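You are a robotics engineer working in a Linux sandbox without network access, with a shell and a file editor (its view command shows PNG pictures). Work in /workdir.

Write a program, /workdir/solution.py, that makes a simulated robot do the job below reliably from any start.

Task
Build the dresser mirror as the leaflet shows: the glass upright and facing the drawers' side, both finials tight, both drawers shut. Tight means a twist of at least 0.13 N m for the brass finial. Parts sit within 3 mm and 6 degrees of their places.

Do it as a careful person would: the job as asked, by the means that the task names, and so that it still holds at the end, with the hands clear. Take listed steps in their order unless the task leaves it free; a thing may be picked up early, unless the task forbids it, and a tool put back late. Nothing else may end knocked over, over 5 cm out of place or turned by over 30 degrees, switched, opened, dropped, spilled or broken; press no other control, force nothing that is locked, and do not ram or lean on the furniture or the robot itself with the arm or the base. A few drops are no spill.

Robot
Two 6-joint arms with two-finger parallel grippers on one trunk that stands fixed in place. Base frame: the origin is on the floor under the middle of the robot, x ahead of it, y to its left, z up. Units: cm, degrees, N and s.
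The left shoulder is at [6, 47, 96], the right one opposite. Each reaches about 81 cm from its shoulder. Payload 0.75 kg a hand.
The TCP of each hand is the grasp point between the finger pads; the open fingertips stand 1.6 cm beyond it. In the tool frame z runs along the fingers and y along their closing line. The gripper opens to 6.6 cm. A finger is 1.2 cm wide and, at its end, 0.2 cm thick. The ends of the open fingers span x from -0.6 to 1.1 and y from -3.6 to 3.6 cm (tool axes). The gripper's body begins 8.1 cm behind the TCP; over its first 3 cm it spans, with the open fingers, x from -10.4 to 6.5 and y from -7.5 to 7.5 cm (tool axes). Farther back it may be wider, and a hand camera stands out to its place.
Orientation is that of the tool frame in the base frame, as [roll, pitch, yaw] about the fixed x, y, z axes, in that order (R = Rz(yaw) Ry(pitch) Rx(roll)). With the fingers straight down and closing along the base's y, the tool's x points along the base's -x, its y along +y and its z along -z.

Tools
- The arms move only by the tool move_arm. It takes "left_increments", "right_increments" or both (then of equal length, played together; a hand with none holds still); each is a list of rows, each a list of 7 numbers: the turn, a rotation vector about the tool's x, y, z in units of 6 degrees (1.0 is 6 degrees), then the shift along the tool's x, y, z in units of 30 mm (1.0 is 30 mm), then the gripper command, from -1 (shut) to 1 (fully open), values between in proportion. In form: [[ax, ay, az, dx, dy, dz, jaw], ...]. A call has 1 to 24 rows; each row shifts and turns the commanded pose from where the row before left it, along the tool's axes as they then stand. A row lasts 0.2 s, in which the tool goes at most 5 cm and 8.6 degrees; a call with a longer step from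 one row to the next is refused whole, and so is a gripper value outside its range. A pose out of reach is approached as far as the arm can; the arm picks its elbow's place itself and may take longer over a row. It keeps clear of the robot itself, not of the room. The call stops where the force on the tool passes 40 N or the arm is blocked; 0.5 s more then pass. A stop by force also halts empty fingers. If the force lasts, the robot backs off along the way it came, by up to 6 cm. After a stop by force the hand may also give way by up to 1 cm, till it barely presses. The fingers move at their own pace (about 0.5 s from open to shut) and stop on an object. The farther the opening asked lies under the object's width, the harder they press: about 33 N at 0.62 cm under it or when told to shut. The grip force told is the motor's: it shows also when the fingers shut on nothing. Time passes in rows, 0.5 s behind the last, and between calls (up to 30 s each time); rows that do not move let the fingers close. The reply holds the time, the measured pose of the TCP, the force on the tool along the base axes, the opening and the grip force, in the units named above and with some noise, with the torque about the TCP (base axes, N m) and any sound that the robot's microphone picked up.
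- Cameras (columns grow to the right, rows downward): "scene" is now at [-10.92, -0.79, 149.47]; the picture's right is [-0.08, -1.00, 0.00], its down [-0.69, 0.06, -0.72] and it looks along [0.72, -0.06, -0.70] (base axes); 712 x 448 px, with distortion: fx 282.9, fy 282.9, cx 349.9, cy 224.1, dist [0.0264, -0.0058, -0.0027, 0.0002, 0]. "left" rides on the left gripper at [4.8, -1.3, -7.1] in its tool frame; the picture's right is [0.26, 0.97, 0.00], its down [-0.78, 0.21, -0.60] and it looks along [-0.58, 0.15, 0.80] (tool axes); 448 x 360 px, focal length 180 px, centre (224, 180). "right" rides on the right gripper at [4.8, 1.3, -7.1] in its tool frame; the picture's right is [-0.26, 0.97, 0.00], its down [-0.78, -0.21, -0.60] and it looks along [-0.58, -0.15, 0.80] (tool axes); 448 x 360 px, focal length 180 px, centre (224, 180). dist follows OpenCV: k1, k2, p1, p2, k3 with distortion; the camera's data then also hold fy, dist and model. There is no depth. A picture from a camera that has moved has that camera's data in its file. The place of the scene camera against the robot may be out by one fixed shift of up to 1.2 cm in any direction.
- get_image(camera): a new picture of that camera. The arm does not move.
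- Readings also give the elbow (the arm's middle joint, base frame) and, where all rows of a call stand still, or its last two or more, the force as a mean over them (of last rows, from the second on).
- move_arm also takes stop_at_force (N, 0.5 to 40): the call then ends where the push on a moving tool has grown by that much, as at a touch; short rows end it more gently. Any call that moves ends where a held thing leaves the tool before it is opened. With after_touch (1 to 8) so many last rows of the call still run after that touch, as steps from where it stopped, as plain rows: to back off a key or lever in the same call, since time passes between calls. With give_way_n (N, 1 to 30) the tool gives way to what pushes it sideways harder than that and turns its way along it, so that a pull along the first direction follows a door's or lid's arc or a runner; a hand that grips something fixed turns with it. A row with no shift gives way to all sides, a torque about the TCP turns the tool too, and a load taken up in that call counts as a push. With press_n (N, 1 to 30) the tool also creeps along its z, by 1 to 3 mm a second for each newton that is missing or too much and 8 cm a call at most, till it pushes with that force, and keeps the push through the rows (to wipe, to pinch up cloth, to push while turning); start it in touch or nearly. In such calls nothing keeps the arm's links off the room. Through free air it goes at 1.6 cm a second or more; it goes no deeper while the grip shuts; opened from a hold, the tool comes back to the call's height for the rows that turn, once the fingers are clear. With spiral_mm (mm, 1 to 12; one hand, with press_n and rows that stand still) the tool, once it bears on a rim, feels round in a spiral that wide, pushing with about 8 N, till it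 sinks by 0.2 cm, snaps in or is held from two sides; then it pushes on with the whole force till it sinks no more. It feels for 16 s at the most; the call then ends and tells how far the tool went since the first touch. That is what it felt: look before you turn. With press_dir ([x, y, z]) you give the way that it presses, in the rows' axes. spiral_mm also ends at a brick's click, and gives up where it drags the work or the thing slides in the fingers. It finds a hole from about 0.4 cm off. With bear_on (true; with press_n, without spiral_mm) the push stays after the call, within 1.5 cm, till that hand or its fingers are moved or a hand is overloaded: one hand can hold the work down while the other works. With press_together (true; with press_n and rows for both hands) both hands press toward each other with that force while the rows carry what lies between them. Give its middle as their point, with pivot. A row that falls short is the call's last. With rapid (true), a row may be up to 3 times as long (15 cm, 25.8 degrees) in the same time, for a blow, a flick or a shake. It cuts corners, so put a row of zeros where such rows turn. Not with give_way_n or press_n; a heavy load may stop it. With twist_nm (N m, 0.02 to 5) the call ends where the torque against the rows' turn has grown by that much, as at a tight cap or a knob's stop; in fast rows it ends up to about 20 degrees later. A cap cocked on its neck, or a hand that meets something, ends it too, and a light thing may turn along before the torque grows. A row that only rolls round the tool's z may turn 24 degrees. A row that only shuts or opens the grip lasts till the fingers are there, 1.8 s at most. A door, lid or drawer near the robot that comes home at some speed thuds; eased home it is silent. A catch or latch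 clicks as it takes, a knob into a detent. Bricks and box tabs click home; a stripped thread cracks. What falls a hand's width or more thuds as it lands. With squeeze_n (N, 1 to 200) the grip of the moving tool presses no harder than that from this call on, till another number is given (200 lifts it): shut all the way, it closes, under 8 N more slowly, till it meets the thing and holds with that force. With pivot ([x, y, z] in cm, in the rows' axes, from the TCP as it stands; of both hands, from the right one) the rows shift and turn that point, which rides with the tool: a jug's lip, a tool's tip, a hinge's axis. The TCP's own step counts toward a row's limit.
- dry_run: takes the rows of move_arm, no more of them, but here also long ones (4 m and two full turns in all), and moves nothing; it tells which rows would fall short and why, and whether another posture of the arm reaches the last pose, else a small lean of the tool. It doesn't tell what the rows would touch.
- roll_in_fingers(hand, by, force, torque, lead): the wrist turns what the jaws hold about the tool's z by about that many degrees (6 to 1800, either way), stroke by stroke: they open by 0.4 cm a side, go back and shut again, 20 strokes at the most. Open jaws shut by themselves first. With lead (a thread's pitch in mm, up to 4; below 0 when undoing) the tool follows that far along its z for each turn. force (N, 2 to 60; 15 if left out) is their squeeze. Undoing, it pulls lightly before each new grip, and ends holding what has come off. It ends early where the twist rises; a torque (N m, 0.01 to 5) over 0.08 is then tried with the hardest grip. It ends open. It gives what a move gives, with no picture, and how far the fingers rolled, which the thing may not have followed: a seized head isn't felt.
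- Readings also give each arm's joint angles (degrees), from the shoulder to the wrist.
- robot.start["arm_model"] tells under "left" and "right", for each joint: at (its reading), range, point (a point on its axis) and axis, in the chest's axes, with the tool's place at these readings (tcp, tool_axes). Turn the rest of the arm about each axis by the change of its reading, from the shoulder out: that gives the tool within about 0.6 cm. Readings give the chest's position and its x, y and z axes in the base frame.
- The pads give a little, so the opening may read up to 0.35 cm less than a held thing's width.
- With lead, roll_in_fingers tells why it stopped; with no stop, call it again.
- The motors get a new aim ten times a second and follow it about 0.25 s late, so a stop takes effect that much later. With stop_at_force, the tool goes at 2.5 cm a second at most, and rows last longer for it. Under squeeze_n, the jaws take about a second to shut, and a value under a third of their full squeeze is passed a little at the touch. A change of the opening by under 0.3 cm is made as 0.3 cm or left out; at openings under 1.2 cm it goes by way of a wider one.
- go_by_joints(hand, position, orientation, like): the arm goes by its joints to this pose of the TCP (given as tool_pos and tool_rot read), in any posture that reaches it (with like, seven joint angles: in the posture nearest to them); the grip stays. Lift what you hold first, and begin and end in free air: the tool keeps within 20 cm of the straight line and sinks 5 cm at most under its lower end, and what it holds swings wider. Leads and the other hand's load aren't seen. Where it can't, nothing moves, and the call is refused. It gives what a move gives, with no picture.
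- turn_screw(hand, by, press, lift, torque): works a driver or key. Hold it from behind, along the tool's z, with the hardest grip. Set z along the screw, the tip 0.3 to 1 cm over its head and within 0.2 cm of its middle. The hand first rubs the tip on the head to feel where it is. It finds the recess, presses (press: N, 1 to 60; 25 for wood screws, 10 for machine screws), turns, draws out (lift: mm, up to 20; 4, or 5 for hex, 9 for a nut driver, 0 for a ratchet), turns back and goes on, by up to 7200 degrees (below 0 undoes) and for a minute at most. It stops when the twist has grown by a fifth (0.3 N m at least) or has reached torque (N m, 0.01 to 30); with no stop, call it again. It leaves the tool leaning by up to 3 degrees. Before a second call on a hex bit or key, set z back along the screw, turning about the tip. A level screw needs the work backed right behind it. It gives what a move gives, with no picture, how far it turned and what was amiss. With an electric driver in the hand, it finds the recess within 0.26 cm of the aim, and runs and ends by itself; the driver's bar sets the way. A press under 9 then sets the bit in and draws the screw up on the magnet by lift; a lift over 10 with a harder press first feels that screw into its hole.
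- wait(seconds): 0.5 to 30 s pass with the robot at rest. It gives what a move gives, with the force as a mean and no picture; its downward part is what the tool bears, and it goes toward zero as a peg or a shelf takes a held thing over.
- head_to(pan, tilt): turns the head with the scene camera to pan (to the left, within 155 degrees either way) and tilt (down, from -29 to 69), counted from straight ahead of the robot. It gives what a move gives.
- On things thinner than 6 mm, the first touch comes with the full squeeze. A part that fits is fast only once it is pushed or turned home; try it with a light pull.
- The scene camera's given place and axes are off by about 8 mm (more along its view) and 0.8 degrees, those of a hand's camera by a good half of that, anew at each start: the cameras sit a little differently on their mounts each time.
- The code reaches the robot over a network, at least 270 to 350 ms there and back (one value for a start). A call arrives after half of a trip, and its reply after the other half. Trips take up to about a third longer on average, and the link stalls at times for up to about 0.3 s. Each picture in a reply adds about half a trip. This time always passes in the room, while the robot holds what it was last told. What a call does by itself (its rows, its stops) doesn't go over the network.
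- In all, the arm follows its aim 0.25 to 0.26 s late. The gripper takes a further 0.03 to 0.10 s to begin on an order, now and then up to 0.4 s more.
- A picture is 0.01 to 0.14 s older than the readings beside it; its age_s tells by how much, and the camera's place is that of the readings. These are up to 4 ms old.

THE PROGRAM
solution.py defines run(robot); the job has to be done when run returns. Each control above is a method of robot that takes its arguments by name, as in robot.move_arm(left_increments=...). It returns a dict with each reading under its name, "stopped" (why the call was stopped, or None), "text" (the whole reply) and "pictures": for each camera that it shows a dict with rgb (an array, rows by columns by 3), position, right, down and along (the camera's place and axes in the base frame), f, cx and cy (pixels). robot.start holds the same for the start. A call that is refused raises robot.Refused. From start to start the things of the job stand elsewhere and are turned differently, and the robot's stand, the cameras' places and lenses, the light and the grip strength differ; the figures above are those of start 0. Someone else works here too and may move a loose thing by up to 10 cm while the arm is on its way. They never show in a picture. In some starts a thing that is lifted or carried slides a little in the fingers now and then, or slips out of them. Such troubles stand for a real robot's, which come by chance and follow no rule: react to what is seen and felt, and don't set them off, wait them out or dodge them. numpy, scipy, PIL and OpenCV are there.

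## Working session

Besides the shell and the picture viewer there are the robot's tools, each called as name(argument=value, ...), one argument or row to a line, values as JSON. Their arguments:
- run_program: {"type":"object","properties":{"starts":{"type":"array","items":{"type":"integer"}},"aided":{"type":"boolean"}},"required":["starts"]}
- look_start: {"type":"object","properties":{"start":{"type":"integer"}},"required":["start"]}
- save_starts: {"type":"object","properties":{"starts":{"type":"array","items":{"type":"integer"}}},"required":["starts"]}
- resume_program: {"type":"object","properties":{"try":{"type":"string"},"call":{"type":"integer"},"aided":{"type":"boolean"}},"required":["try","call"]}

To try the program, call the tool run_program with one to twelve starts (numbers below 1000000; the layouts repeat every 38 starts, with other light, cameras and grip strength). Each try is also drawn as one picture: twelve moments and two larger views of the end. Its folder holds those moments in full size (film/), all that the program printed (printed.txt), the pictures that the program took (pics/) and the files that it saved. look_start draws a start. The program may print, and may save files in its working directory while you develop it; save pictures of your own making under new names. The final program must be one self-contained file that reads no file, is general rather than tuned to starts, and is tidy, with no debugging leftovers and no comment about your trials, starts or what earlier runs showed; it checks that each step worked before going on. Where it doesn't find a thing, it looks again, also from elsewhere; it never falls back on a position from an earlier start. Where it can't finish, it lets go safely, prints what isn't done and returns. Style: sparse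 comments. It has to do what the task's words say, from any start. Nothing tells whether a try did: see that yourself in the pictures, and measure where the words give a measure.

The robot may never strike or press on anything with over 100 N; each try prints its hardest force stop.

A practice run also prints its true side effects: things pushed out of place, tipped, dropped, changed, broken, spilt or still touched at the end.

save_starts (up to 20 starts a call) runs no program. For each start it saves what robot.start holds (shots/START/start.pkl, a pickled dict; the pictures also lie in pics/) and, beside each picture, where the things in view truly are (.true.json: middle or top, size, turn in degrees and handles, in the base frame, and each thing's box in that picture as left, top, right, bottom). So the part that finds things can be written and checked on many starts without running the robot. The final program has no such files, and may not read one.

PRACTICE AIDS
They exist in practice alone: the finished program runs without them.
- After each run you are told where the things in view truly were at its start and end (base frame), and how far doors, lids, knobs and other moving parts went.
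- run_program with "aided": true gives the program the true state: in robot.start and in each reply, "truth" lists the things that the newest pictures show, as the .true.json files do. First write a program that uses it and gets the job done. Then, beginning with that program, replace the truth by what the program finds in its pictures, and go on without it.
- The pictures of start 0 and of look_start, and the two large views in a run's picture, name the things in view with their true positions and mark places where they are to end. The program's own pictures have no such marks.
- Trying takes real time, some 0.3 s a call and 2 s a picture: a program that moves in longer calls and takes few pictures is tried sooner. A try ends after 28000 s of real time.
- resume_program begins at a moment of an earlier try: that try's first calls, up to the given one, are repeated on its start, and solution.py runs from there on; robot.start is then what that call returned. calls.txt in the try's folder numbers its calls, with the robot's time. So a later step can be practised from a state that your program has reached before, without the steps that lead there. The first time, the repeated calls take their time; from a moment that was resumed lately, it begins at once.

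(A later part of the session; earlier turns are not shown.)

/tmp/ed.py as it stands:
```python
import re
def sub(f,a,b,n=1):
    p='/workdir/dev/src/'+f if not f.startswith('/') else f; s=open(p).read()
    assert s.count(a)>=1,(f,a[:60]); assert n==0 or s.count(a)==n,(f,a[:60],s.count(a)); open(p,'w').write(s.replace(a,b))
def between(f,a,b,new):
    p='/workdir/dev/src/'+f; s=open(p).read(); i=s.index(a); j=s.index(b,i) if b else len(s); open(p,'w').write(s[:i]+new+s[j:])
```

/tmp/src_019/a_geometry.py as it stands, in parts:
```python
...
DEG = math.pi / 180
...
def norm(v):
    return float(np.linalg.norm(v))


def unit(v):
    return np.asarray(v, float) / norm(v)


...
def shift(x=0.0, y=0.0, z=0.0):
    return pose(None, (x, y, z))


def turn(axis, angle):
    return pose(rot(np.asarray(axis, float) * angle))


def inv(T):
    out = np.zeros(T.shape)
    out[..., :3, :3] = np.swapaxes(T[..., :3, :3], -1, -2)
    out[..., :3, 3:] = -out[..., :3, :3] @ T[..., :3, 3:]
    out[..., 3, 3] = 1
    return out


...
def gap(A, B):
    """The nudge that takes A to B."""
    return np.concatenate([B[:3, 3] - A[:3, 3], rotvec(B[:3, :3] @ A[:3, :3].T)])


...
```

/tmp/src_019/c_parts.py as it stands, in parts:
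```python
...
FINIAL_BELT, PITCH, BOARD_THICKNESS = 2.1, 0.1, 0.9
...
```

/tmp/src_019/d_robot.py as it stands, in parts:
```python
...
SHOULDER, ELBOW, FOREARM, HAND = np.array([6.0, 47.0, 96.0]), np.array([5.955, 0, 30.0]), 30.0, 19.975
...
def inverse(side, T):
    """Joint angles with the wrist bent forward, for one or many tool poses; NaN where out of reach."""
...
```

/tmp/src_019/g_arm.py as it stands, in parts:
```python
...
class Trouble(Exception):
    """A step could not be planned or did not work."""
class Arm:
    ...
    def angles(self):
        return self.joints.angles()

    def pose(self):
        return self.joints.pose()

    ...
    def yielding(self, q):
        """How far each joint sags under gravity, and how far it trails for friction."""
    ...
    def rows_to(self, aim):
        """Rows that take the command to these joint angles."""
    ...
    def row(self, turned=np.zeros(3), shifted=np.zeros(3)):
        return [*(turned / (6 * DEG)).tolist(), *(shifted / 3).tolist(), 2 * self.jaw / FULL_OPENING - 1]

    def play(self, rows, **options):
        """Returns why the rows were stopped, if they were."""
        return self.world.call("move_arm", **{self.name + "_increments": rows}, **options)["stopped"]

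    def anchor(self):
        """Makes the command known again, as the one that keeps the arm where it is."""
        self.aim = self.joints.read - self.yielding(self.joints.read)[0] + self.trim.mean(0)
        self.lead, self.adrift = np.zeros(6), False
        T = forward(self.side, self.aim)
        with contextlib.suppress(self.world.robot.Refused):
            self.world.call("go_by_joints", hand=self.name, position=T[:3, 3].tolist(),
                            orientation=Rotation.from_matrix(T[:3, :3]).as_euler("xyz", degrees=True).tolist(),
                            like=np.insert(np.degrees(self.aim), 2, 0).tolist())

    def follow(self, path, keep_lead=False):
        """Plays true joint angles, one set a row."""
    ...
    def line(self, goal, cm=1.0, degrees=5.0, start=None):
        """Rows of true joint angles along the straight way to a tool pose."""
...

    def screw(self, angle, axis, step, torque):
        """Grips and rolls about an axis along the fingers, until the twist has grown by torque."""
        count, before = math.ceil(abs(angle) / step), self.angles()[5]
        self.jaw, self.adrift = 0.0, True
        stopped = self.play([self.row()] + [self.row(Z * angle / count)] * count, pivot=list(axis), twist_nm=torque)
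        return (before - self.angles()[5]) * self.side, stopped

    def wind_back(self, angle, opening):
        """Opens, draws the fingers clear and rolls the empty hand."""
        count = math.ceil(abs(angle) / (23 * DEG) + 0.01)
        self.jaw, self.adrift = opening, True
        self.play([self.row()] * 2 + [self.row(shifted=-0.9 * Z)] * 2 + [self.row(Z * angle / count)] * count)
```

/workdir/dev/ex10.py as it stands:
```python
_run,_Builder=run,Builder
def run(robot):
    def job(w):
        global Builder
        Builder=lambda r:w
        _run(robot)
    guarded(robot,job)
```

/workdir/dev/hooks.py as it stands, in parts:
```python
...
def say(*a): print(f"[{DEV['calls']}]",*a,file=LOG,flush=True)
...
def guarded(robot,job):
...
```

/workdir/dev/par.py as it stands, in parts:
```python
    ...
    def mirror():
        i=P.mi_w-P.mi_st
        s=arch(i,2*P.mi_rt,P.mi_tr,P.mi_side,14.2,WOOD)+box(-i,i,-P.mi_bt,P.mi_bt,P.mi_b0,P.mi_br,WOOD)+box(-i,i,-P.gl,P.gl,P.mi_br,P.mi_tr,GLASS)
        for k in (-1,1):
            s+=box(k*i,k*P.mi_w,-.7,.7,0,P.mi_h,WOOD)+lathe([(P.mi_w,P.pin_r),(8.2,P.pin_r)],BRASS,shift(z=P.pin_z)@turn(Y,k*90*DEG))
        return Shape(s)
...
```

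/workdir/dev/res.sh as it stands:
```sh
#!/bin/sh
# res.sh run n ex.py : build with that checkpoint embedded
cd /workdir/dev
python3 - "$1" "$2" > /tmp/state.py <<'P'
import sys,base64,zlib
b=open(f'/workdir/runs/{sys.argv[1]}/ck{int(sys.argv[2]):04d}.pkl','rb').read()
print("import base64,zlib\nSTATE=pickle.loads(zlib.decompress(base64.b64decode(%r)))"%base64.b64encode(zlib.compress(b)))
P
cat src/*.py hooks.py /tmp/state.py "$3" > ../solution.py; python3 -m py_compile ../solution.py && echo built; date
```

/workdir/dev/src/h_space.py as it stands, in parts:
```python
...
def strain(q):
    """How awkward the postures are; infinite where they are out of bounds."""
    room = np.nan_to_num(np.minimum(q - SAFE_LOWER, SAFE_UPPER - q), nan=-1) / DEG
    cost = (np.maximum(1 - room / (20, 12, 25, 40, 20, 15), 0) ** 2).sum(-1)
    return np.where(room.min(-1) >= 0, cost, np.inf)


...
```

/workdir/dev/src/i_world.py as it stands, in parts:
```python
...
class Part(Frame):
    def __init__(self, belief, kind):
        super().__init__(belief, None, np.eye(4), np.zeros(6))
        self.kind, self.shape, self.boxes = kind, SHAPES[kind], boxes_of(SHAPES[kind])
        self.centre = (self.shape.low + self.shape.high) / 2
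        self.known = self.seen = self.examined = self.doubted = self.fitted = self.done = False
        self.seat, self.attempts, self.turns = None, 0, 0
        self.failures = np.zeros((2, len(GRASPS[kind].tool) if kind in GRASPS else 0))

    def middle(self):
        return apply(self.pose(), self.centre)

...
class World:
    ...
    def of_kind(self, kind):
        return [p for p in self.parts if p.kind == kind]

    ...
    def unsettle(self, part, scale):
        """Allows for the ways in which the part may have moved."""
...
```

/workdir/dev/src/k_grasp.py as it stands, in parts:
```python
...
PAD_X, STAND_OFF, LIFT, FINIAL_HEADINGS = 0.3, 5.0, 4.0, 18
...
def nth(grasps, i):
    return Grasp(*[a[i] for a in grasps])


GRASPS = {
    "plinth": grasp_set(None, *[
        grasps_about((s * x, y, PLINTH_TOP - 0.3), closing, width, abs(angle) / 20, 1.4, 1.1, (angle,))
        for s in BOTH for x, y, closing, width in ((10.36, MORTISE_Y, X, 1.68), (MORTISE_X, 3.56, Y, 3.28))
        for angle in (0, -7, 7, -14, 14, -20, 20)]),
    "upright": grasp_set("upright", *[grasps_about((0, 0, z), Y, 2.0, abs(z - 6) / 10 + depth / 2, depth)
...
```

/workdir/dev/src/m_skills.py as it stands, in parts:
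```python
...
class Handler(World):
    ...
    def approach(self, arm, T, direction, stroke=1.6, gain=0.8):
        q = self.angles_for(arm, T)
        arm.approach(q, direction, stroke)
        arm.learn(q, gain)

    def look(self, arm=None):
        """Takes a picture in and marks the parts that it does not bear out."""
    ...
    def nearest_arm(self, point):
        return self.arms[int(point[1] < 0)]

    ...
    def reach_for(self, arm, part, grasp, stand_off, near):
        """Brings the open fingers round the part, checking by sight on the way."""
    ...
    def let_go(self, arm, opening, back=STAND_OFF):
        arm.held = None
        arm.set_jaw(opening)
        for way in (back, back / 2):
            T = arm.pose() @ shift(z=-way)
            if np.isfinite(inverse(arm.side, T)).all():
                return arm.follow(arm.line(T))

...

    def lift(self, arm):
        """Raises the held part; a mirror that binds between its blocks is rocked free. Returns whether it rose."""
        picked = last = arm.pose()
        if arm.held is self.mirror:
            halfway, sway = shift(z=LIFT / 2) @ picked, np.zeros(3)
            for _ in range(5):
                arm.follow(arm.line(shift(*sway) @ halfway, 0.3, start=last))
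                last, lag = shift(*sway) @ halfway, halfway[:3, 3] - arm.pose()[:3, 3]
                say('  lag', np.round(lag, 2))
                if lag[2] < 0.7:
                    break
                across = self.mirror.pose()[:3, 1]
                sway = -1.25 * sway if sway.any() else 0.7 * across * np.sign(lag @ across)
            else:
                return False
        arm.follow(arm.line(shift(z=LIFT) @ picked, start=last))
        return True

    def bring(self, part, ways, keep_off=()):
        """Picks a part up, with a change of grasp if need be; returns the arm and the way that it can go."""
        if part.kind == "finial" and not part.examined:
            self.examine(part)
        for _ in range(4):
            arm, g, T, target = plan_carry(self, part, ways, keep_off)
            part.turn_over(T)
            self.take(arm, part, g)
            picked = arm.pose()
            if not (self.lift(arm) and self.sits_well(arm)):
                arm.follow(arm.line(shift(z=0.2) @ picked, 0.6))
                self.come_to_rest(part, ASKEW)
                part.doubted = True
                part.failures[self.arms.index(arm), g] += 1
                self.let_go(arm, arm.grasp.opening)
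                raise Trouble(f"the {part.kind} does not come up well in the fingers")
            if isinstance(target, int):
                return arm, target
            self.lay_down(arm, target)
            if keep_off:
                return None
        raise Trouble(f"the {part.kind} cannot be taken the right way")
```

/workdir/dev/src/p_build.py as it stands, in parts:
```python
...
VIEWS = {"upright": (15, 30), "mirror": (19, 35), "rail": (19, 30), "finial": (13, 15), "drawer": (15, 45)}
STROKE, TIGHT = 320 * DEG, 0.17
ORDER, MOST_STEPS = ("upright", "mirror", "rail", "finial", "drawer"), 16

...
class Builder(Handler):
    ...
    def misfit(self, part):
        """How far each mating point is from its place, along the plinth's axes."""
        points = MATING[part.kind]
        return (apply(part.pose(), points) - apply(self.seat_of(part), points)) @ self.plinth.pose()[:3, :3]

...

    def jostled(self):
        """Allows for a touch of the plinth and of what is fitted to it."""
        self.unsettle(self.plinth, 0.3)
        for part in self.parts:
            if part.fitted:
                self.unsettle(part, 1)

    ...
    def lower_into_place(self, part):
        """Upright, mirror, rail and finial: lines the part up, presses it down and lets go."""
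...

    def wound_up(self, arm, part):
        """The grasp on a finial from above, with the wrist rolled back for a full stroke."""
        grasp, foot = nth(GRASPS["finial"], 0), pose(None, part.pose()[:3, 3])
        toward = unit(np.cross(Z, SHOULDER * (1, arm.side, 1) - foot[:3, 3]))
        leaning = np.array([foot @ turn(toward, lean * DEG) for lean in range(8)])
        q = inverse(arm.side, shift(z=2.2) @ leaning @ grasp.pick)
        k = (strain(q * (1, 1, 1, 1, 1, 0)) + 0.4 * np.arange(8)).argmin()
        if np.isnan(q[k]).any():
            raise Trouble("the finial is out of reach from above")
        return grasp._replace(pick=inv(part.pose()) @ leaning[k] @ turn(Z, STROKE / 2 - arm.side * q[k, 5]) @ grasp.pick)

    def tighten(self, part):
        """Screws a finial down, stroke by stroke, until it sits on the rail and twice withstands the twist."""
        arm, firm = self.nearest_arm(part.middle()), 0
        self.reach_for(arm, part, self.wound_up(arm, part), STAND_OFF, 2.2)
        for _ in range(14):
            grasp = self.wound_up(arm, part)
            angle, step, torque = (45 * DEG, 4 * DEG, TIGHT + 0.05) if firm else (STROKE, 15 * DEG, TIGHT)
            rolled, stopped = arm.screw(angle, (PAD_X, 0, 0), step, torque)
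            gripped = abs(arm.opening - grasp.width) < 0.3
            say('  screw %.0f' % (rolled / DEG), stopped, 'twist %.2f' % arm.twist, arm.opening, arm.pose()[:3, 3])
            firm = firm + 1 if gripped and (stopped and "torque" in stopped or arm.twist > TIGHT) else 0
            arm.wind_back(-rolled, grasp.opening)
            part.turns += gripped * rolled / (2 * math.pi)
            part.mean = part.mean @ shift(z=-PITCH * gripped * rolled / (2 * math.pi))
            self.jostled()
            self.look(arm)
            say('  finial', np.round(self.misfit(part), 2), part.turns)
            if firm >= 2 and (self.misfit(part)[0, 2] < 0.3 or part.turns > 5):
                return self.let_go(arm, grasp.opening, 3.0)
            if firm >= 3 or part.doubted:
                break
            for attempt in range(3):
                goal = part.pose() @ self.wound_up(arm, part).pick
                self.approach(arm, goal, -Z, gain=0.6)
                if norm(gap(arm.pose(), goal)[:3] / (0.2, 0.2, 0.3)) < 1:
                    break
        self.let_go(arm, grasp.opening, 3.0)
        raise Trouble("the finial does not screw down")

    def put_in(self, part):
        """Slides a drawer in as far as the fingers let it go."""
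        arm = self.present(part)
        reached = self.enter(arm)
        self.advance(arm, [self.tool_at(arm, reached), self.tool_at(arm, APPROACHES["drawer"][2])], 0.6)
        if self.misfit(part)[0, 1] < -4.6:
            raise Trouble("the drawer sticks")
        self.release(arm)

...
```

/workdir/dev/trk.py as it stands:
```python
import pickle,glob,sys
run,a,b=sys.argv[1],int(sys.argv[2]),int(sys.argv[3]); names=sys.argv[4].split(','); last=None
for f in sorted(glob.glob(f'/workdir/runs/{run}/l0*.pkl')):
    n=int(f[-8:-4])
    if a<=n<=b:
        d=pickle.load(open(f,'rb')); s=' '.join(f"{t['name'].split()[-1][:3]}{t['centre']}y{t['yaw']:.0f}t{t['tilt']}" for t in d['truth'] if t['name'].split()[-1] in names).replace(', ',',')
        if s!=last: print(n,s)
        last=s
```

```bash
cd /workdir/dev; export OMP_NUM_THREADS=1; cat > /tmp/e3.py <<'E'
exec(open('/tmp/ed.py').read())
between('g_arm.py','    def screw(','    def wind_back','''    def screw(self, steps, torque):
        """Grips and rolls along a thread by the given steps, until the twist has grown by torque."""
        before, rows = self.angles()[5], [] if self.adrift else self.rows_to(self.neutral())
        self.jaw, self.adrift = 0.0, True
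        rows += [self.row()] + [self.row(Z * step, Z * PITCH * step / (2 * math.pi)) for step in steps]
        stopped = self.play(rows, twist_nm=torque)
        return (before - self.angles()[5]) * self.side, stopped

    def bear_down(self, cm):
        """Presses along the fingers for a moment."""
        self.adrift = True
        self.play([self.row(shifted=Z * cm * share) for share in (0.4, 0.3, 0.3, 0, 0, -0.5)])

''')
sub('g_arm.py','''    def anchor(self):
        """Makes the command known again, as the one that keeps the arm where it is."""
        self.aim = self.joints.read - self.yielding(self.joints.read)[0] + self.trim.mean(0)
''','''    def neutral(self):
        """The command that keeps the arm where it is, with no pull on its joints."""
        return self.joints.read - self.yielding(self.joints.read)[0] + self.trim.mean(0)

    def anchor(self):
        """Makes the command known again."""
        self.aim = self.neutral()
''')
between('p_build.py','    def wound_up','    def put_in','''    def wound_up(self, arm, part):
        """The grasp on a finial from above and on the wrist's axis, rolled back for a full stroke."""
        grasp, foot = nth(GRASPS["finial"], 0), pose(None, part.pose()[:3, 3])
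        toward, pick = unit(np.cross(Z, SHOULDER * (1, arm.side, 1) - foot[:3, 3])), grasp.pick @ shift(PAD_X)
        leaning = np.array([foot @ turn(toward, lean * DEG) for lean in range(8)])
        q = inverse(arm.side, shift(z=2.2) @ leaning @ pick)
        k = (strain(q * (1, 1, 1, 1, 1, 0)) + 0.4 * np.arange(8)).argmin()
        if np.isnan(q[k]).any():
            raise Trouble("the finial is out of reach from above")
        return grasp._replace(pick=inv(part.pose()) @ leaning[k] @ turn(Z, STROKE / 2 - arm.side * q[k, 5]) @ pick)

    def stroke(self, arm, part, trying):
        """One turn of the wrist with a finial, slow where it may get tight; returns whether it withstood the twist."""
        grasp, fast = self.wound_up(arm, part), 0 if trying else (THREAD_TURNS - 0.2 - part.turns) * 2 * math.pi
        steps = [STROKE / 21] * min(int(fast * 21 / STROKE), 21)
        steps += [5 * DEG] * min(22 - len(steps), 9 if trying else 22, int((STROKE - sum(steps)) / (5 * DEG)))
        rolled, stopped = arm.screw(steps, TIGHT + 0.05 * trying)
        gripped = abs(arm.opening - grasp.width) < 0.3
        firm = gripped and ("torque" in (stopped or "") or arm.twist > TIGHT)
        say('  screw %.0f' % (rolled / DEG), stopped, 'twist %.2f' % arm.twist, arm.opening, arm.pose()[:3, 3], DEV['reply'][arm.name+'_contact_force'])
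        if firm:
            arm.bear_down(0.9)
            say('  bore', arm.pose()[:3, 3], DEV['reply'][arm.name+'_contact_force'])
        arm.wind_back(-rolled, grasp.opening)
        part.turns += gripped * rolled / (2 * math.pi)
        part.mean = part.mean @ shift(z=-PITCH * gripped * rolled / (2 * math.pi))
        return firm

    def tighten(self, part):
        """Screws a finial down, stroke by stroke, until it sits on the rail and twice withstands the twist."""
        arm, grasp, firm, doubts = self.nearest_arm(part.middle()), nth(GRASPS["finial"], 0), 0, 0
        self.reach_for(arm, part, self.wound_up(arm, part), STAND_OFF, 2.2)
        for _ in range(18):
            firm = firm + 1 if self.stroke(arm, part, firm > 0) else 0
            self.jostled(1)
            self.look(arm)
            doubts = doubts + 1 if part.doubted else 0
            say('  finial', np.round(self.misfit(part), 2), part.turns)
            if firm >= 2 and self.misfit(part)[0, 2] < FINIAL_DOWN and not doubts:
                return self.let_go(arm, grasp.opening, 3.0)
            if firm >= 4 or doubts >= 2:
                break
            for attempt in range(3):
                goal = part.pose() @ self.wound_up(arm, part).pick
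                self.approach(arm, goal, -Z, gain=0.6)
                if norm(gap(arm.pose(), goal)[:3] / (0.15, 0.15, 0.3)) < 1:
                    break
        self.let_go(arm, grasp.opening, 3.0)
        raise Trouble("the finial does not screw down")

''')
sub('p_build.py','STROKE, TIGHT = 320 * DEG, 0.17','STROKE, TIGHT, THREAD_TURNS, FINIAL_DOWN = 320 * DEG, 0.17, 6.05, 0.42')
sub('p_build.py','''    def jostled(self):
        """Allows for a touch of the plinth and of what is fitted to it."""
        self.unsettle(self.plinth, 0.3)''','''    def jostled(self, scale=0.3):
        """Allows for a touch of the plinth and of what is fitted to it."""
        self.unsettle(self.plinth, scale)''')
between('m_skills.py','    def lift(','    def bring','''    def lift(self, arm):
        """Raises the held part; a mirror that binds between its blocks is rocked free. Returns whether it rose."""
        picked = last = arm.pose()
        if arm.held is not self.mirror:
            arm.follow(arm.line(shift(z=LIFT) @ picked))
            return True
        sway, height = np.zeros(3), LIFT / 2
        for _ in range(8):
            goal = shift(*sway + height * Z) @ picked
            arm.follow(arm.line(goal, 0.3, start=last))
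            last, lag = goal, picked[:3, 3] + height * Z - arm.pose()[:3, 3]
            say('  lag', height, np.round(lag, 2))
            if lag[2] > 0.7:
                across = self.mirror.pose()[:3, 1]
                sway = np.clip(-1.25 * sway, -1.3, 1.3) if sway.any() else 0.7 * across * np.sign(lag @ across)
            elif height < LIFT:
                height += LIFT / 4
            else:
                return True
        return False

''')
sub('/workdir/dev/ex10.py','_run,_Builder=run,Builder','''_run,_Builder=run,Builder
_print,_said=print,set()
def print(t):
    if t not in _said: _print(t)
    _said.add(t)''')
E
python3 /tmp/e3.py; grep -n "CHECKPOINT" ../runs/022_start4/log.txt | sed -n 10,20p;  grep -n "CHECKPOINT" ../runs/022_start13/log.txt | sed -n 10,20p; tail -3 ../runs/022_start4/calls.txt | cut -c1-200
```

```text
302:[236] CHECKPOINT step None
329:[257] CHECKPOINT lined None
389:[317] CHECKPOINT step 764.0
414:[337] CHECKPOINT lined 813.0
472:[393] CHECKPOINT step None
491:[409] CHECKPOINT step 1004.2
516:[430] CHECKPOINT step None
538:[448] CHECKPOINT step None
565:[468] CHECKPOINT lined 1154.4
582:[479] CHECKPOINT step None
584:[479] CHECKPOINT step None
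278:[211] CHECKPOINT step None
305:[234] CHECKPOINT lined None
371:[298] CHECKPOINT step None
401:[319] CHECKPOINT lined 788.3
439:[349] CHECKPOINT step None
485:[395] CHECKPOINT step 992.0
512:[415] CHECKPOINT lined 1039.6
526:[424] CHECKPOINT lined None
543:[435] CHECKPOINT step None
545:[435] CHECKPOINT step None
547:[435] CHECKPOINT step None
480 1177.1 s move_arm
481 1179.4 s move_arm
482 1183.3 s move_arm
```

```bash
cd /workdir/dev; ./res.sh 022_start13 298 ex10.py
```

```text
built
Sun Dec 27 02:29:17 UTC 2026
```

resume_program(
  try="022_start13",
  call=298,
  aided=true,
)

```text
start 13: the program crashed; ended at 737 s after 0 calls; force stops 0; side effects: none; picture: runs/023_start13/film.png
truly, at the start (base frame, cm): mirror plinth middle [57.0, -5.0, 77.8], turned -90.0 degrees; mirror upright middle [41.5, 19.5, 76.8], turned -55.0 degrees; trinket drawer middle [63.7, 21.6, 76.7], turned 117.0 degrees; mirror upright middle [47.5, 19.5, 76.8], turned -55.0 degrees; trinket drawer middle [41.2, -20.6, 76.7], turned -108.0 degrees; framed mirror middle [63.5, -30.0, 82.0], turned -90.0 degrees; crest rail middle [54.5, -30.0, 76.7], turned -90.0 degrees; brass finial middle [40.4, -33.5, 76.1], turned -106.0 degrees; brass finial middle [36.9, -38.5, 76.1], turned -147.0 degrees; mirror project board middle [52.0, -5.0, 75.2], turned -90.0 degrees
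truly, at the end (base frame, cm): mirror plinth middle [40.9, -3.8, 77.8], turned -91.0 degrees; mirror upright middle [42.3, 5.0, 89.1], turned -91.0 degrees; trinket drawer middle [63.7, 21.6, 76.7], turned 117.0 degrees; mirror upright middle [42.0, -12.6, 89.1], turned 87.0 degrees; trinket drawer middle [49.7, -62.6, 75.8], turned 172.0 degrees; framed mirror middle [42.1, -3.7, 89.4], turned -91.0 degrees; crest rail middle [42.2, -3.8, 99.0], turned -91.0 degrees; brass finial middle [42.0, -12.6, 100.2], turned -130.0 degrees; brass finial middle [37.0, -38.7, 76.1], turned -63.0 degrees; mirror project board middle [52.0, -5.0, 75.2], turned -90.0 degrees
Traceback (most recent call last):
  File "solution.py", line 2417, in guarded
    try: job(w)
         ~~~^^^
  File "solution.py", line 2432, in job
    _run(robot)
    ~~~~^^^^^^^
  File "solution.py", line 2309, in run
    checkpoint(builder, 'step')
    ~~~~~~~~~~^^^^^^^^^^^^^^^^^
  File "solution.py", line 2378, in checkpoint
    pickle.dump(state_of(w),open(f"ck{DEV['calls']:04d}.pkl",'wb')); say('CHECKPOINT',name,DEV.get('reply',{}).get('clock'))
                                                                     ~~~^^^^^^^^^^^^^^^^^^^^^^^^^^^^^^^^^^^^^^^^^^^^^^^^^^^^
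  File "solution.py", line 2324, in say
    def say(*a): print(f"[{DEV['calls']}]",*a,file=LOG,flush=True)
                 ~~~~~^^^^^^^^^^^^^^^^^^^^^^^^^^^^^^^^^^^^^^^^^^^^
TypeError: print() got an unexpected keyword argument 'file'

During handling of the above exception, another exception occurred:

Traceback (most recent call last):
  File "solution.py", line 2433, in run
    guarded(robot,job)
    ~~~~~~~^^^^^^^^^^^
  File "solution.py", line 2419, in guarded
    say(traceback.format_exc()); print(traceback.format_exc()[-200:])
    ~~~^^^^^^^^^^^^^^^^^^^^^^^^
  File "solution.py", line 2324, in say
    def say(*a): print(f"[{DEV['calls']}]",*a,file=LOG,flush=True)
                 ~~~~~^^^^^^^^^^^^^^^^^^^^^^^^^^^^^^^^^^^^^^^^^^^^
TypeError: print() got an unexpected keyword argument 'file'
```

```bash
cd /workdir/dev; python3 - <<'E'
exec(open('/tmp/ed.py').read())
sub('/workdir/dev/ex10.py','''def print(t):
    if t not in _said: _print(t)
    _said.add(t)''','''def print(*t,**k):
    if k or t not in _said: _print(*t,**k)
    if not k: _said.add(t)''')
E
./res.sh 022_start13 298 ex10.py
```

```text
built
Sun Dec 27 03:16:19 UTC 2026
```

resume_program(
  try="022_start13",
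  call=298,
  aided=true,
)

```text
start 13: the program ran to its end; ended at 1221 s after 160 calls; force stops 0; side effects: none; picture: runs/024_start13/film.png
truly, at the start (base frame, cm): mirror plinth middle [57.0, -5.0, 77.8], turned -90.0 degrees; mirror upright middle [41.5, 19.5, 76.8], turned -55.0 degrees; trinket drawer middle [63.7, 21.6, 76.7], turned 117.0 degrees; mirror upright middle [47.5, 19.5, 76.8], turned -55.0 degrees; trinket drawer middle [41.2, -20.6, 76.7], turned -108.0 degrees; framed mirror middle [63.5, -30.0, 82.0], turned -90.0 degrees; crest rail middle [54.5, -30.0, 76.7], turned -90.0 degrees; brass finial middle [40.4, -33.5, 76.1], turned -106.0 degrees; brass finial middle [36.9, -38.5, 76.1], turned -147.0 degrees; mirror project board middle [52.0, -5.0, 75.2], turned -90.0 degrees
truly, at the end (base frame, cm): mirror plinth middle [41.1, -3.4, 77.8], turned -104.0 degrees; mirror upright middle [44.4, 4.9, 89.1], turned -106.0 degrees; trinket drawer middle [63.7, 21.6, 76.7], turned 117.0 degrees; mirror upright middle [40.2, -12.2, 89.1], turned 76.0 degrees; trinket drawer middle [49.7, -62.6, 75.8], turned 172.0 degrees; framed mirror middle [42.3, -3.7, 89.4], turned -103.0 degrees; crest rail middle [42.3, -3.6, 99.0], turned -103.0 degrees; brass finial middle [40.2, -12.2, 100.2], turned -141.0 degrees; brass finial middle [44.4, 4.9, 100.2], turned 174.0 degrees
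Trying again: the finial does not screw down.
Trying again: the finial is out of reach from above.
Not done: drawer, drawer, finial
```

```bash
cd /workdir/dev; ./lg 024_start13 320 470 " look \|  mv \|CHECKPOINT\|move_arm\|  jaw" 190 | uniq | head -70; python3 trk.py 024_start13 325 470 plinth,finial | cut -c1-130 | head -30
```

```text
[320]   felt [[0.11, 0.03, 0.68]]
[322]   misfit [[0.04, 0.02, 0.72]]
[323]   felt [[0.02, 0.04, 0.7]]
[325]   misfit [[0.01, -0.02, 0.71]]
[330]   released [-0.    0.02  0.73  0.3  -0.38  0.23]
[335]   near [0.01 0.07 0.04]
[336]   reached [ 0.09 -0.    0.02]
[337]   screw 320 None twist -0.00 2.27 [ 41.94   5.07 102.25] [1.1, -2.5, 2.7]
[339]   finial [[ 0.02 -0.01  0.65]] 0.8876168492109372
[342]   screw 319 None twist -0.06 2.27 [ 41.89   5.05 101.73] [-3.2, 3.1, -0.8]
[344]   finial [[0.02 0.01 0.61]] 1.7744967532697062
[347]   screw 319 None twist -0.03 2.27 [ 41.74   5.05 101.59] [-1.0, -0.1, -2.2]
[349]   finial [[0.02 0.02 0.56]] 2.661275569539005
[352]   screw 319 None twist -0.06 2.27 [ 41.6    5.23 101.66] [-4.2, 4.2, -4.9]
[354]   finial [[-0.    0.02  0.51]] 3.5480804948776616
[357]   screw 320 None twist 0.01 2.27 [ 41.76   5.25 101.56] [6.5, -8.1, 7.0]
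[359]   finial [[0.04 0.01 0.44]] 4.435712440998899
[360]   anchor moved [ 0.01 -0.03 -0.16 -0.03  0.09  0.28]
[362]   screw 319 None twist -0.04 2.27 [ 41.73   5.21 101.31] [-2.3, 3.9, 0.8]
[364]   finial [[0.07 0.01 0.31]] 5.322878475726042
[365]   anchor moved [ 0.08 -0.05 -0.34  0.1   0.02  0.19]
[367]   screw 232 None twist -0.03 2.27 [ 41.61   5.09 101.18] [-11.1, 11.0, -6.7]
[369]   finial [[0.02 0.03 0.24]] 5.9681066123384205
[372]   screw 110 None twist -0.06 2.27 [ 41.8    5.28 101.19] [-1.1, -0.6, 0.4]
[374]   finial [[0.01 0.04 0.19]] 6.272354754398455
[375]   anchor moved [-0.06  0.01  0.29 -0.23  0.03  0.4 ]
[377]   screw 109 None twist -0.04 2.27 [ 41.68   5.37 101.08] [6.3, -8.3, 4.6]
[379]   finial [[0.02 0.01 0.18]] 6.5758236771061
[382]   screw 109 None twist -0.11 2.27 [ 41.7    5.45 101.03] [1.6, -3.0, -0.4]
[384]   finial [[0.04 0.04 0.11]] 6.879788433140759
[387]   screw 109 None twist -0.27 2.27 [ 41.55   5.53 101.29] [-11.9, 12.2, -13.4]
[389]   finial [[-0.01  0.06  0.09]] 7.181722854281004
[390]   anchor moved [ 0.06 -0.07 -0.39  0.16  0.15  0.08]
[392]   screw 109 None twist -0.20 2.27 [ 42.17   5.58 101.19] [-3.9, 2.8, -5.7]
[394]   finial [[0.02 0.08 0.12]] 7.484630482052634
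[397]   screw 109 None twist -0.14 2.27 [ 42.74   5.54 101.11] [3.5, -4.7, -0.1]
[399]   finial [[ 0.01 -0.01  0.08]] 7.7874230990592
[402]   screw 109 None twist -0.19 2.31 [ 42.6    5.44 101.17] [4.6, -5.9, 2.9]
[404]   finial [[0.01 0.03 0.05]] 8.090201412406941
[405]   anchor moved [ 0.05 -0.   -0.36  0.16  0.14  0.37]
[407]   screw 109 None twist -0.15 2.31 [ 42.67   5.43 101.21] [9.3, -13.0, 9.8]
[409]   finial [[0.02 0.01 0.03]] 8.39291832843086
[412]   screw 109 None twist -0.16 2.31 [ 42.63   5.42 101.19] [-3.9, 2.7, 0.1]
[414]   finial [[-0.02 -0.01  0.11]] 8.695460573292054
[417]   screw 109 None twist -0.23 2.31 [ 42.63   5.51 101.2 ] [-12.4, 11.8, -7.0]
[419]   finial [[ 0.   -0.    0.05]] 8.997479915122403
[422]   screw 109 None twist -0.25 2.27 [ 42.81   5.55 101.01] [11.2, -11.5, 6.6]
[424]   finial [[0.02 0.06 0.05]] 9.299266078993154
[428]   anchor moved [-0.02 -0.02  0.24 -0.19 -0.07  0.11]
[429] TROUBLE the finial does not screw down
[432]   inspect mirror Support(share=np.float64(0.8360071301247771), amount=np.float64(392.7), merit=np.float32(267.26215))
[437]   near [ 0.05 -0.    0.11]
[438]   reached [-0.03 -0.07 -0.15]
[439]   screw 108 None twist -0.30 2.31 [ 43.23   5.33 101.23] [0.4, -2.5, -2.3]
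[441]   finial [[0.02 0.01 0.06]] 9.600578354222407
[442]   anchor moved [ 0.04 -0.   -0.37  0.16  0.15  0.17]
[444]   screw 108 None twist -0.32 2.31 [ 43.38   5.3  101.24] [5.9, -8.0, 4.6]
[446]   finial [[ 0.04 -0.03 -0.03]] 9.901674993970172
[447]   anchor moved [-0.02  0.03  0.4  -0.16 -0.15  0.13]
[449]   screw 109 None twist -0.31 2.17 [ 43.34   5.27 100.76] [-9.8, 8.1, -4.5]
[451]   finial [[ 0.    0.03 -0.06]] 10.203271303246028
[452]   anchor moved [ 0.03 -0.05 -0.43  0.22  0.28  0.07]
[454]   screw 109 None twist -0.26 2.27 [ 43.53   5.27 101.  ] [9.8, -11.9, 7.4]
[456]   finial [[ 0.01  0.04 -0.05]] 10.504946687895803
[456] TROUBLE the finial is out of reach from above
[457]   anchor moved [ 0.04 -0.03 -0.25  0.09  0.02  0.19]
[458] cpu 28.505951699
325 pli[40.9,-3.8,77.8]y-91t0 fin[42.0,-12.6,100.2]y-130t0 fin[42.3,4.9,100.8]y-178t0
329 pli[40.9,-3.8,77.8]y-91t0 fin[42.0,-12.6,100.2]y-130t0 fin[42.3,5.0,100.8]y-178t0
339 pli[40.9,-3.8,77.8]y-91t0 fin[42.0,-12.6,100.2]y-130t0 fin[42.3,5.0,100.8]y-139t0
344 pli[40.9,-3.8,77.8]y-91t0 fin[42.0,-12.6,100.2]y-129t0 fin[42.3,5.0,100.8]y-101t0
349 pli[40.9,-3.8,77.8]y-91t0 fin[42.0,-12.6,100.2]y-129t0 fin[42.3,5.0,100.7]y-61t0
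354 pli[40.9,-3.7,77.8]y-91t0 fin[42.0,-12.5,100.2]y-129t0 fin[42.3,5.1,100.6]y-18t0
359 pli[40.9,-3.7,77.8]y-91t0 fin[42.0,-12.5,100.2]y-129t0 fin[42.3,5.1,100.5]y25t0
364 pli[40.9,-3.6,77.8]y-91t0 fin[42.0,-12.4,100.2]y-129t0 fin[42.3,5.1,100.4]y70t0
369 pli[40.9,-3.6,77.8]y-91t0 fin[42.1,-12.4,100.2]y-129t0 fin[42.2,5.2,100.3]y-158t0
374 pli[40.9,-3.4,77.8]y-90t0 fin[42.1,-12.2,100.2]y-128t0 fin[42.2,5.3,100.3]y94t0
379 pli[40.9,-3.4,77.8]y-90t0 fin[42.2,-12.2,100.2]y-128t0 fin[42.1,5.3,100.3]y-14t0
384 pli[40.9,-3.3,77.8]y-90t0 fin[42.1,-12.1,100.2]y-128t0 fin[42.0,5.4,100.3]y-123t0
389 pli[40.2,-3.1,77.8]y-96t0 fin[40.6,-12.0,100.2]y-134t0 fin[42.3,5.4,100.3]y-165t0
394 pli[40.6,-3.2,77.8]y-99t0 fin[40.4,-12.0,100.2]y-137t0 fin[43.2,5.3,100.2]y-170t0
399 pli[40.6,-3.2,77.8]y-99t0 fin[40.2,-12.0,100.2]y-137t0 fin[43.0,5.3,100.3]y-172t0
404 pli[40.6,-3.1,77.8]y-99t0 fin[40.3,-12.0,100.2]y-137t0 fin[43.1,5.3,100.2]y-173t0
409 pli[40.6,-3.2,77.8]y-99t0 fin[40.3,-12.0,100.2]y-137t0 fin[43.1,5.3,100.2]y-175t0
414 pli[40.6,-3.1,77.8]y-99t0 fin[40.3,-12.0,100.2]y-137t0 fin[43.1,5.3,100.2]y-176t0
419 pli[40.6,-3.1,77.8]y-100t0 fin[40.2,-12.0,100.2]y-137t0 fin[43.1,5.3,100.3]y-177t0
424 pli[40.7,-3.2,77.8]y-101t0 fin[40.4,-12.1,100.2]y-138t0 fin[43.6,5.2,100.2]y-179t0
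441 pli[40.9,-3.3,77.8]y-102t0 fin[40.2,-12.1,100.2]y-140t0 fin[43.9,5.0,100.2]y179t0
446 pli[40.9,-3.3,77.8]y-102t0 fin[40.1,-12.1,100.2]y-140t0 fin[43.8,5.0,100.3]y178t0
451 pli[40.9,-3.3,77.8]y-102t0 fin[40.3,-12.1,100.2]y-140t0 fin[43.9,5.1,100.2]y176t0
456 pli[41.1,-3.4,77.8]y-104t0 fin[40.2,-12.2,100.2]y-141t0 fin[44.4,4.9,100.2]y174t0
```

```bash
cd /workdir/dev; cat > ex13.py <<'E'
def run(robot):
    def job(w):
        part=[p for p in w.of_kind('finial') if not p.done][0]; w.lower_into_place(part)
        arm=w.nearest_arm(part.middle()); op=nth(GRASPS['finial'],0).opening
        w.reach_for(arm,part,w.wound_up(arm,part),STAND_OFF,2.2)
        def tr():
            f=max([t for t in DEV['truth'] if 'finial' in t['name']],key=lambda t:t['centre'][1]); p=[t for t in DEV['truth'] if 'plinth' in t['name']][0]
            return f"fin{f['centre']} y{f['yaw']} pli y{p['yaw']}"
        def rd(): return 'tw %.2f z %.2f F%s'%(arm.twist,arm.pose()[2,3],DEV['reply'][arm.name+'_contact_force'])
        def goto(x):
            for attempt in range(3):
                goal=part.pose()@w.wound_up(arm,part).pick@shift(-x); w.approach(arm,goal,-Z,gain=0.6)
                if norm(gap(arm.pose(),goal)[:3]/(0.15,0.15,0.3))<1: break
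        def stroke(tag,x,steps,torque,neutral=0,lead=0,pieces=1,press=0,**kw):
            goto(x); before=arm.angles()[5]; rows=[]
            if neutral: rows=arm.rows_to(arm.neutral())
            if neutral==2: arm.play(rows); rows=[]
            arm.jaw,arm.adrift=0.,True; rows+=[arm.row()]; out=''
            if press: rows+=[arm.row(shifted=Z*press/2)]*2
            if x: kw['pivot']=[x,0,0]
            if torque: kw['twist_nm']=torque
            for i in range(pieces):
                st=arm.play(rows+[arm.row(Z*s*DEG,Z*lead*PITCH*s/360) for s in steps],**kw); rows=[]
                rolled=(before-arm.angles()[5])*arm.side; out+=' | %.0f %s %s'%(rolled/DEG,(st or '')[8:18],rd() if pieces==1 or i==pieces-1 else '%.2f'%arm.twist)
            arm.wind_back(-rolled,op); part.mean=part.mean@shift(z=-PITCH*rolled/6.283*(not st and len(steps)>15)); w.jostled(1); w.look(arm)
            say('EXP',tag,out,tr()); return st
        for i in range(9):
            if stroke('fast x0',0,[15.2]*21,.17): break
        stroke('old',.3,[4]*10,.22)
        stroke('x0',0,[4]*10,.22)
        stroke('x0 neutral sep',0,[4]*10,.22,neutral=2)
        stroke('x0 neutral same',0,[4]*10,.22,neutral=1)
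        stroke('x0 lead',0,[4]*10,.22,lead=1)
        stroke('x0 press',0,[4]*10,.22,press=.5)
        for x in (0,.3): stroke('curve x%.1f'%x,x,[3,3],None,pieces=6,press=.4)
        stroke('undo',0,[-10]*12,None)
        stroke('fast neutral sep',0,[15.2]*12,.17,neutral=2)
        stroke('undo',0,[-10]*12,None)
        stroke('medium press',0,[8]*21,.17,press=.4)
    guarded(robot,job)
E
./res.sh 022_start13 298 ex13.py
```

```text
built
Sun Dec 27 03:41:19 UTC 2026
```

resume_program(
  try="022_start13",
  call=298,
  aided=true,
)

```text
start 13: the program ran to its end; ended at 1065 s after 145 calls; force stops 0; side effects: none; picture: runs/025_start13/film.png
truly, at the start (base frame, cm): mirror plinth middle [57.0, -5.0, 77.8], turned -90.0 degrees; mirror upright middle [41.5, 19.5, 76.8], turned -55.0 degrees; trinket drawer middle [63.7, 21.6, 76.7], turned 117.0 degrees; mirror upright middle [47.5, 19.5, 76.8], turned -55.0 degrees; trinket drawer middle [41.2, -20.6, 76.7], turned -108.0 degrees; framed mirror middle [63.5, -30.0, 82.0], turned -90.0 degrees; crest rail middle [54.5, -30.0, 76.7], turned -90.0 degrees; brass finial middle [40.4, -33.5, 76.1], turned -106.0 degrees; brass finial middle [36.9, -38.5, 76.1], turned -147.0 degrees; mirror project board middle [52.0, -5.0, 75.2], turned -90.0 degrees
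truly, at the end (base frame, cm): mirror plinth middle [41.0, -3.1, 77.8], turned -91.0 degrees; mirror upright middle [42.3, 5.7, 89.1], turned -93.0 degrees; trinket drawer middle [63.7, 21.6, 76.7], turned 117.0 degrees; mirror upright middle [42.1, -11.8, 89.1], turned 89.0 degrees; trinket drawer middle [49.7, -62.6, 75.8], turned 172.0 degrees; framed mirror middle [42.2, -3.1, 89.4], turned -90.0 degrees; crest rail middle [42.2, -3.0, 99.0], turned -90.0 degrees; brass finial middle [42.1, -11.8, 100.2], turned -129.0 degrees; brass finial middle [42.3, 5.7, 100.2], turned 157.0 degrees; mirror project board middle [52.0, -5.0, 75.2], turned -90.0 degrees
```

```bash
cd /workdir/dev; grep "EXP\|Error\|TROUB" ../runs/025_start13/log.txt | cut -c1-230
```

```text
[341] EXP fast x0  | 318  tw -0.00 z 101.79 F[2.6, -3.9, -3.1] fin[42.3, 5.0, 100.8] y-137.0 pli y-91.0
[346] EXP fast x0  | 319  tw -0.01 z 101.74 F[9.9, -12.0, 3.4] fin[42.3, 5.2, 100.7] y-98.0 pli y-91.0
[351] EXP fast x0  | 318  tw -0.04 z 101.58 F[4.8, -5.4, -2.1] fin[42.3, 5.5, 100.6] y-60.0 pli y-91.0
[356] EXP fast x0  | 318  tw -0.02 z 101.64 F[-6.5, 6.8, -4.2] fin[42.3, 5.5, 100.5] y-17.0 pli y-91.0
[361] EXP fast x0  | 319  tw -0.03 z 101.54 F[2.8, -4.8, -0.3] fin[42.3, 5.6, 100.4] y28.0 pli y-91.0
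[366] EXP fast x0  | 318  tw -0.02 z 101.39 F[9.4, -10.4, 1.1] fin[42.3, 5.5, 100.3] y72.0 pli y-91.0
[371] EXP fast x0  | 284 in row 21  tw 0.16 z 101.35 F[2.6, -3.1, 0.9] fin[42.2, 5.7, 100.2] y157.0 pli y-90.0
[376] EXP old  | 15 in row 6 ( tw 0.21 z 101.22 F[-4.8, 5.2, -0.1] fin[42.2, 5.7, 100.2] y157.0 pli y-90.0
[381] EXP x0  | 16 in row 6 ( tw 0.08 z 101.27 F[-3.5, 4.2, -0.3] fin[42.3, 5.7, 100.2] y156.0 pli y-91.0
[387] EXP x0 neutral sep  | 15 in row 6 ( tw 0.16 z 101.01 F[-3.5, 4.8, 0.9] fin[42.3, 5.7, 100.2] y156.0 pli y-91.0
[392] EXP x0 neutral same  | 39  tw -0.22 z 101.17 F[9.9, -11.3, 7.5] fin[42.4, 5.7, 100.2] y154.0 pli y-91.0
[397] EXP x0 lead  | 17 in row 6 ( tw 0.19 z 101.14 F[-4.9, 5.7, -0.2] fin[42.4, 5.7, 100.2] y154.0 pli y-91.0
[402] EXP x0 press  | 16 in row 9 ( tw 0.20 z 101.01 F[9.5, -9.3, 9.5] fin[42.4, 5.7, 100.2] y154.0 pli y-91.0
[412] EXP curve x0.0  | 5  -0.19 | 11  -0.16 | 16  -0.29 | 22  -0.30 | 29  -0.19 | 35  tw -0.20 z 101.10 F[-1.9, 0.7, -0.7] fin[42.4, 5.7, 100.2] y152.0 pli y-91.0
[422] EXP curve x0.3  | 5  -0.25 | 11  -0.19 | 17  -0.28 | 23  -0.31 | 30  -0.17 | 36  tw -0.16 z 101.19 F[-8.9, 8.5, -4.4] fin[42.6, 5.7, 100.2] y150.0 pli y-92.0
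[427] EXP undo  | -16  tw 0.25 z 101.11 F[4.3, -4.9, 0.3] fin[42.3, 5.7, 100.2] y156.0 pli y-91.0
[433] EXP fast neutral sep  | 13 in row 4 ( tw 0.24 z 100.86 F[-1.9, 2.8, -1.1] fin[42.3, 5.7, 100.2] y154.0 pli y-91.0
[438] EXP undo  | -16  tw 0.23 z 101.13 F[14.6, -15.0, 5.1] fin[42.3, 5.7, 100.2] y159.0 pli y-91.0
[443] EXP medium press  | 10 in row 6 ( tw 0.27 z 101.13 F[-10.7, 12.8, -3.7] fin[42.3, 5.7, 100.2] y157.0 pli y-91.0
```

```bash
cd /workdir/dev; cat > /tmp/e4.py <<'E'
exec(open('/tmp/ed.py').read())
between('g_arm.py','    def screw(','    def bear_down','''    def screw(self, angle, step, torque):
        """Grips and rolls until the twist has grown by torque; returns the angle rolled and whether it has."""
        count, before = math.ceil(angle / step), self.angles()[5]
        self.jaw, self.adrift = 0.0, True
        stopped = self.play([self.row()] + [self.row(Z * angle / count)] * count, twist_nm=torque)
        say('  screw %.0f' % ((before - self.angles()[5]) * self.side / DEG), (stopped or '')[8:18], 'twist %.2f' % self.twist, self.opening, self.pose()[:3, 3])
        return (before - self.angles()[5]) * self.side, "torque" in stopped if stopped else -self.twist > torque + 0.04

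''')
sub('g_arm.py','''    def neutral(self):
        """The command that keeps the arm where it is, with no pull on its joints."""
        return self.joints.read - self.yielding(self.joints.read)[0] + self.trim.mean(0)

    def anchor(self):
        """Makes the command known again."""
        self.aim = self.neutral()
''','''    def anchor(self):
        """Makes the command known again, as the one that keeps the arm where it is."""
        self.aim = self.joints.read - self.yielding(self.joints.read)[0] + self.trim.mean(0)
''')
between('p_build.py','    def stroke(','    def tighten','''    def stroke(self, arm, part, trying):
        """One turn of the wrist with a finial, or a short slow one to try it; returns whether it withstood the twist."""
        grasp = nth(GRASPS["finial"], 0)
        rolled, firm = arm.screw(*((45 * DEG, 4 * DEG) if trying else (STROKE, 15 * DEG)), TIGHT)
        gripped = abs(arm.opening - grasp.width) < 0.3
        if firm and gripped:
            arm.bear_down(0.9)
            say('  bore', arm.pose()[:3, 3], DEV['reply'][arm.name+'_contact_force'])
        arm.wind_back(-rolled, grasp.opening)
        part.mean = part.mean @ shift(z=-PITCH * gripped * rolled / (2 * math.pi))
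        return firm and gripped

''')
sub('p_build.py',"say('  finial', np.round(self.misfit(part), 2), part.turns)","say('  finial', np.round(self.misfit(part), 2))")
sub('p_build.py','STROKE, TIGHT, THREAD_TURNS, FINIAL_DOWN = 320 * DEG, 0.17, 6.05, 0.42','STROKE, TIGHT, FINIAL_DOWN = 320 * DEG, 0.17, 0.42')
sub('p_build.py','for _ in range(18):\n            firm','for _ in range(14):\n            firm')
sub('i_world.py','self.seat, self.attempts, self.turns = None, 0, 0','self.seat, self.attempts = None, 0')
sub('p_build.py','ORDER, MOST_STEPS = ("upright", "mirror", "rail", "finial", "drawer"), 16','ORDER, MOST_STEPS = ("upright", "mirror", "rail", "finial", "drawer"), 20')
E
python3 /tmp/e4.py; ./res.sh 022_start13 298 ex10.py
```

```text
built
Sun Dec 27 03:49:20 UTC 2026
```

resume_program(
  try="022_start13",
  call=298,
  aided=true,
)

```text
start 13: the program ran to its end; ended at 946 s after 82 calls; force stops 0; side effects: none; picture: runs/026_start13/film.png
truly, at the start (base frame, cm): mirror plinth middle [57.0, -5.0, 77.8], turned -90.0 degrees; mirror upright middle [41.5, 19.5, 76.8], turned -55.0 degrees; trinket drawer middle [63.7, 21.6, 76.7], turned 117.0 degrees; mirror upright middle [47.5, 19.5, 76.8], turned -55.0 degrees; trinket drawer middle [41.2, -20.6, 76.7], turned -108.0 degrees; framed mirror middle [63.5, -30.0, 82.0], turned -90.0 degrees; crest rail middle [54.5, -30.0, 76.7], turned -90.0 degrees; brass finial middle [40.4, -33.5, 76.1], turned -106.0 degrees; brass finial middle [36.9, -38.5, 76.1], turned -147.0 degrees; mirror project board middle [52.0, -5.0, 75.2], turned -90.0 degrees
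truly, at the end (base frame, cm): mirror plinth middle [41.2, -2.6, 77.8], turned -92.0 degrees; mirror upright middle [42.6, 6.1, 89.2], turned -94.0 degrees; trinket drawer middle [63.7, 21.6, 76.7], turned 117.0 degrees; mirror upright middle [41.9, -11.4, 89.2], turned 87.0 degrees; trinket drawer middle [49.7, -62.6, 75.8], turned 172.0 degrees; framed mirror middle [42.3, -2.7, 89.5], turned -92.0 degrees; crest rail middle [42.1, -2.6, 99.0], turned -92.0 degrees; brass finial middle [41.7, -11.4, 100.3], turned -131.0 degrees; brass finial middle [42.5, 6.1, 100.3], turned 154.0 degrees
Trying again: operands could not be broadcast together with shapes (2,1,89) (2,1,87) .
Not done: drawer, drawer
```

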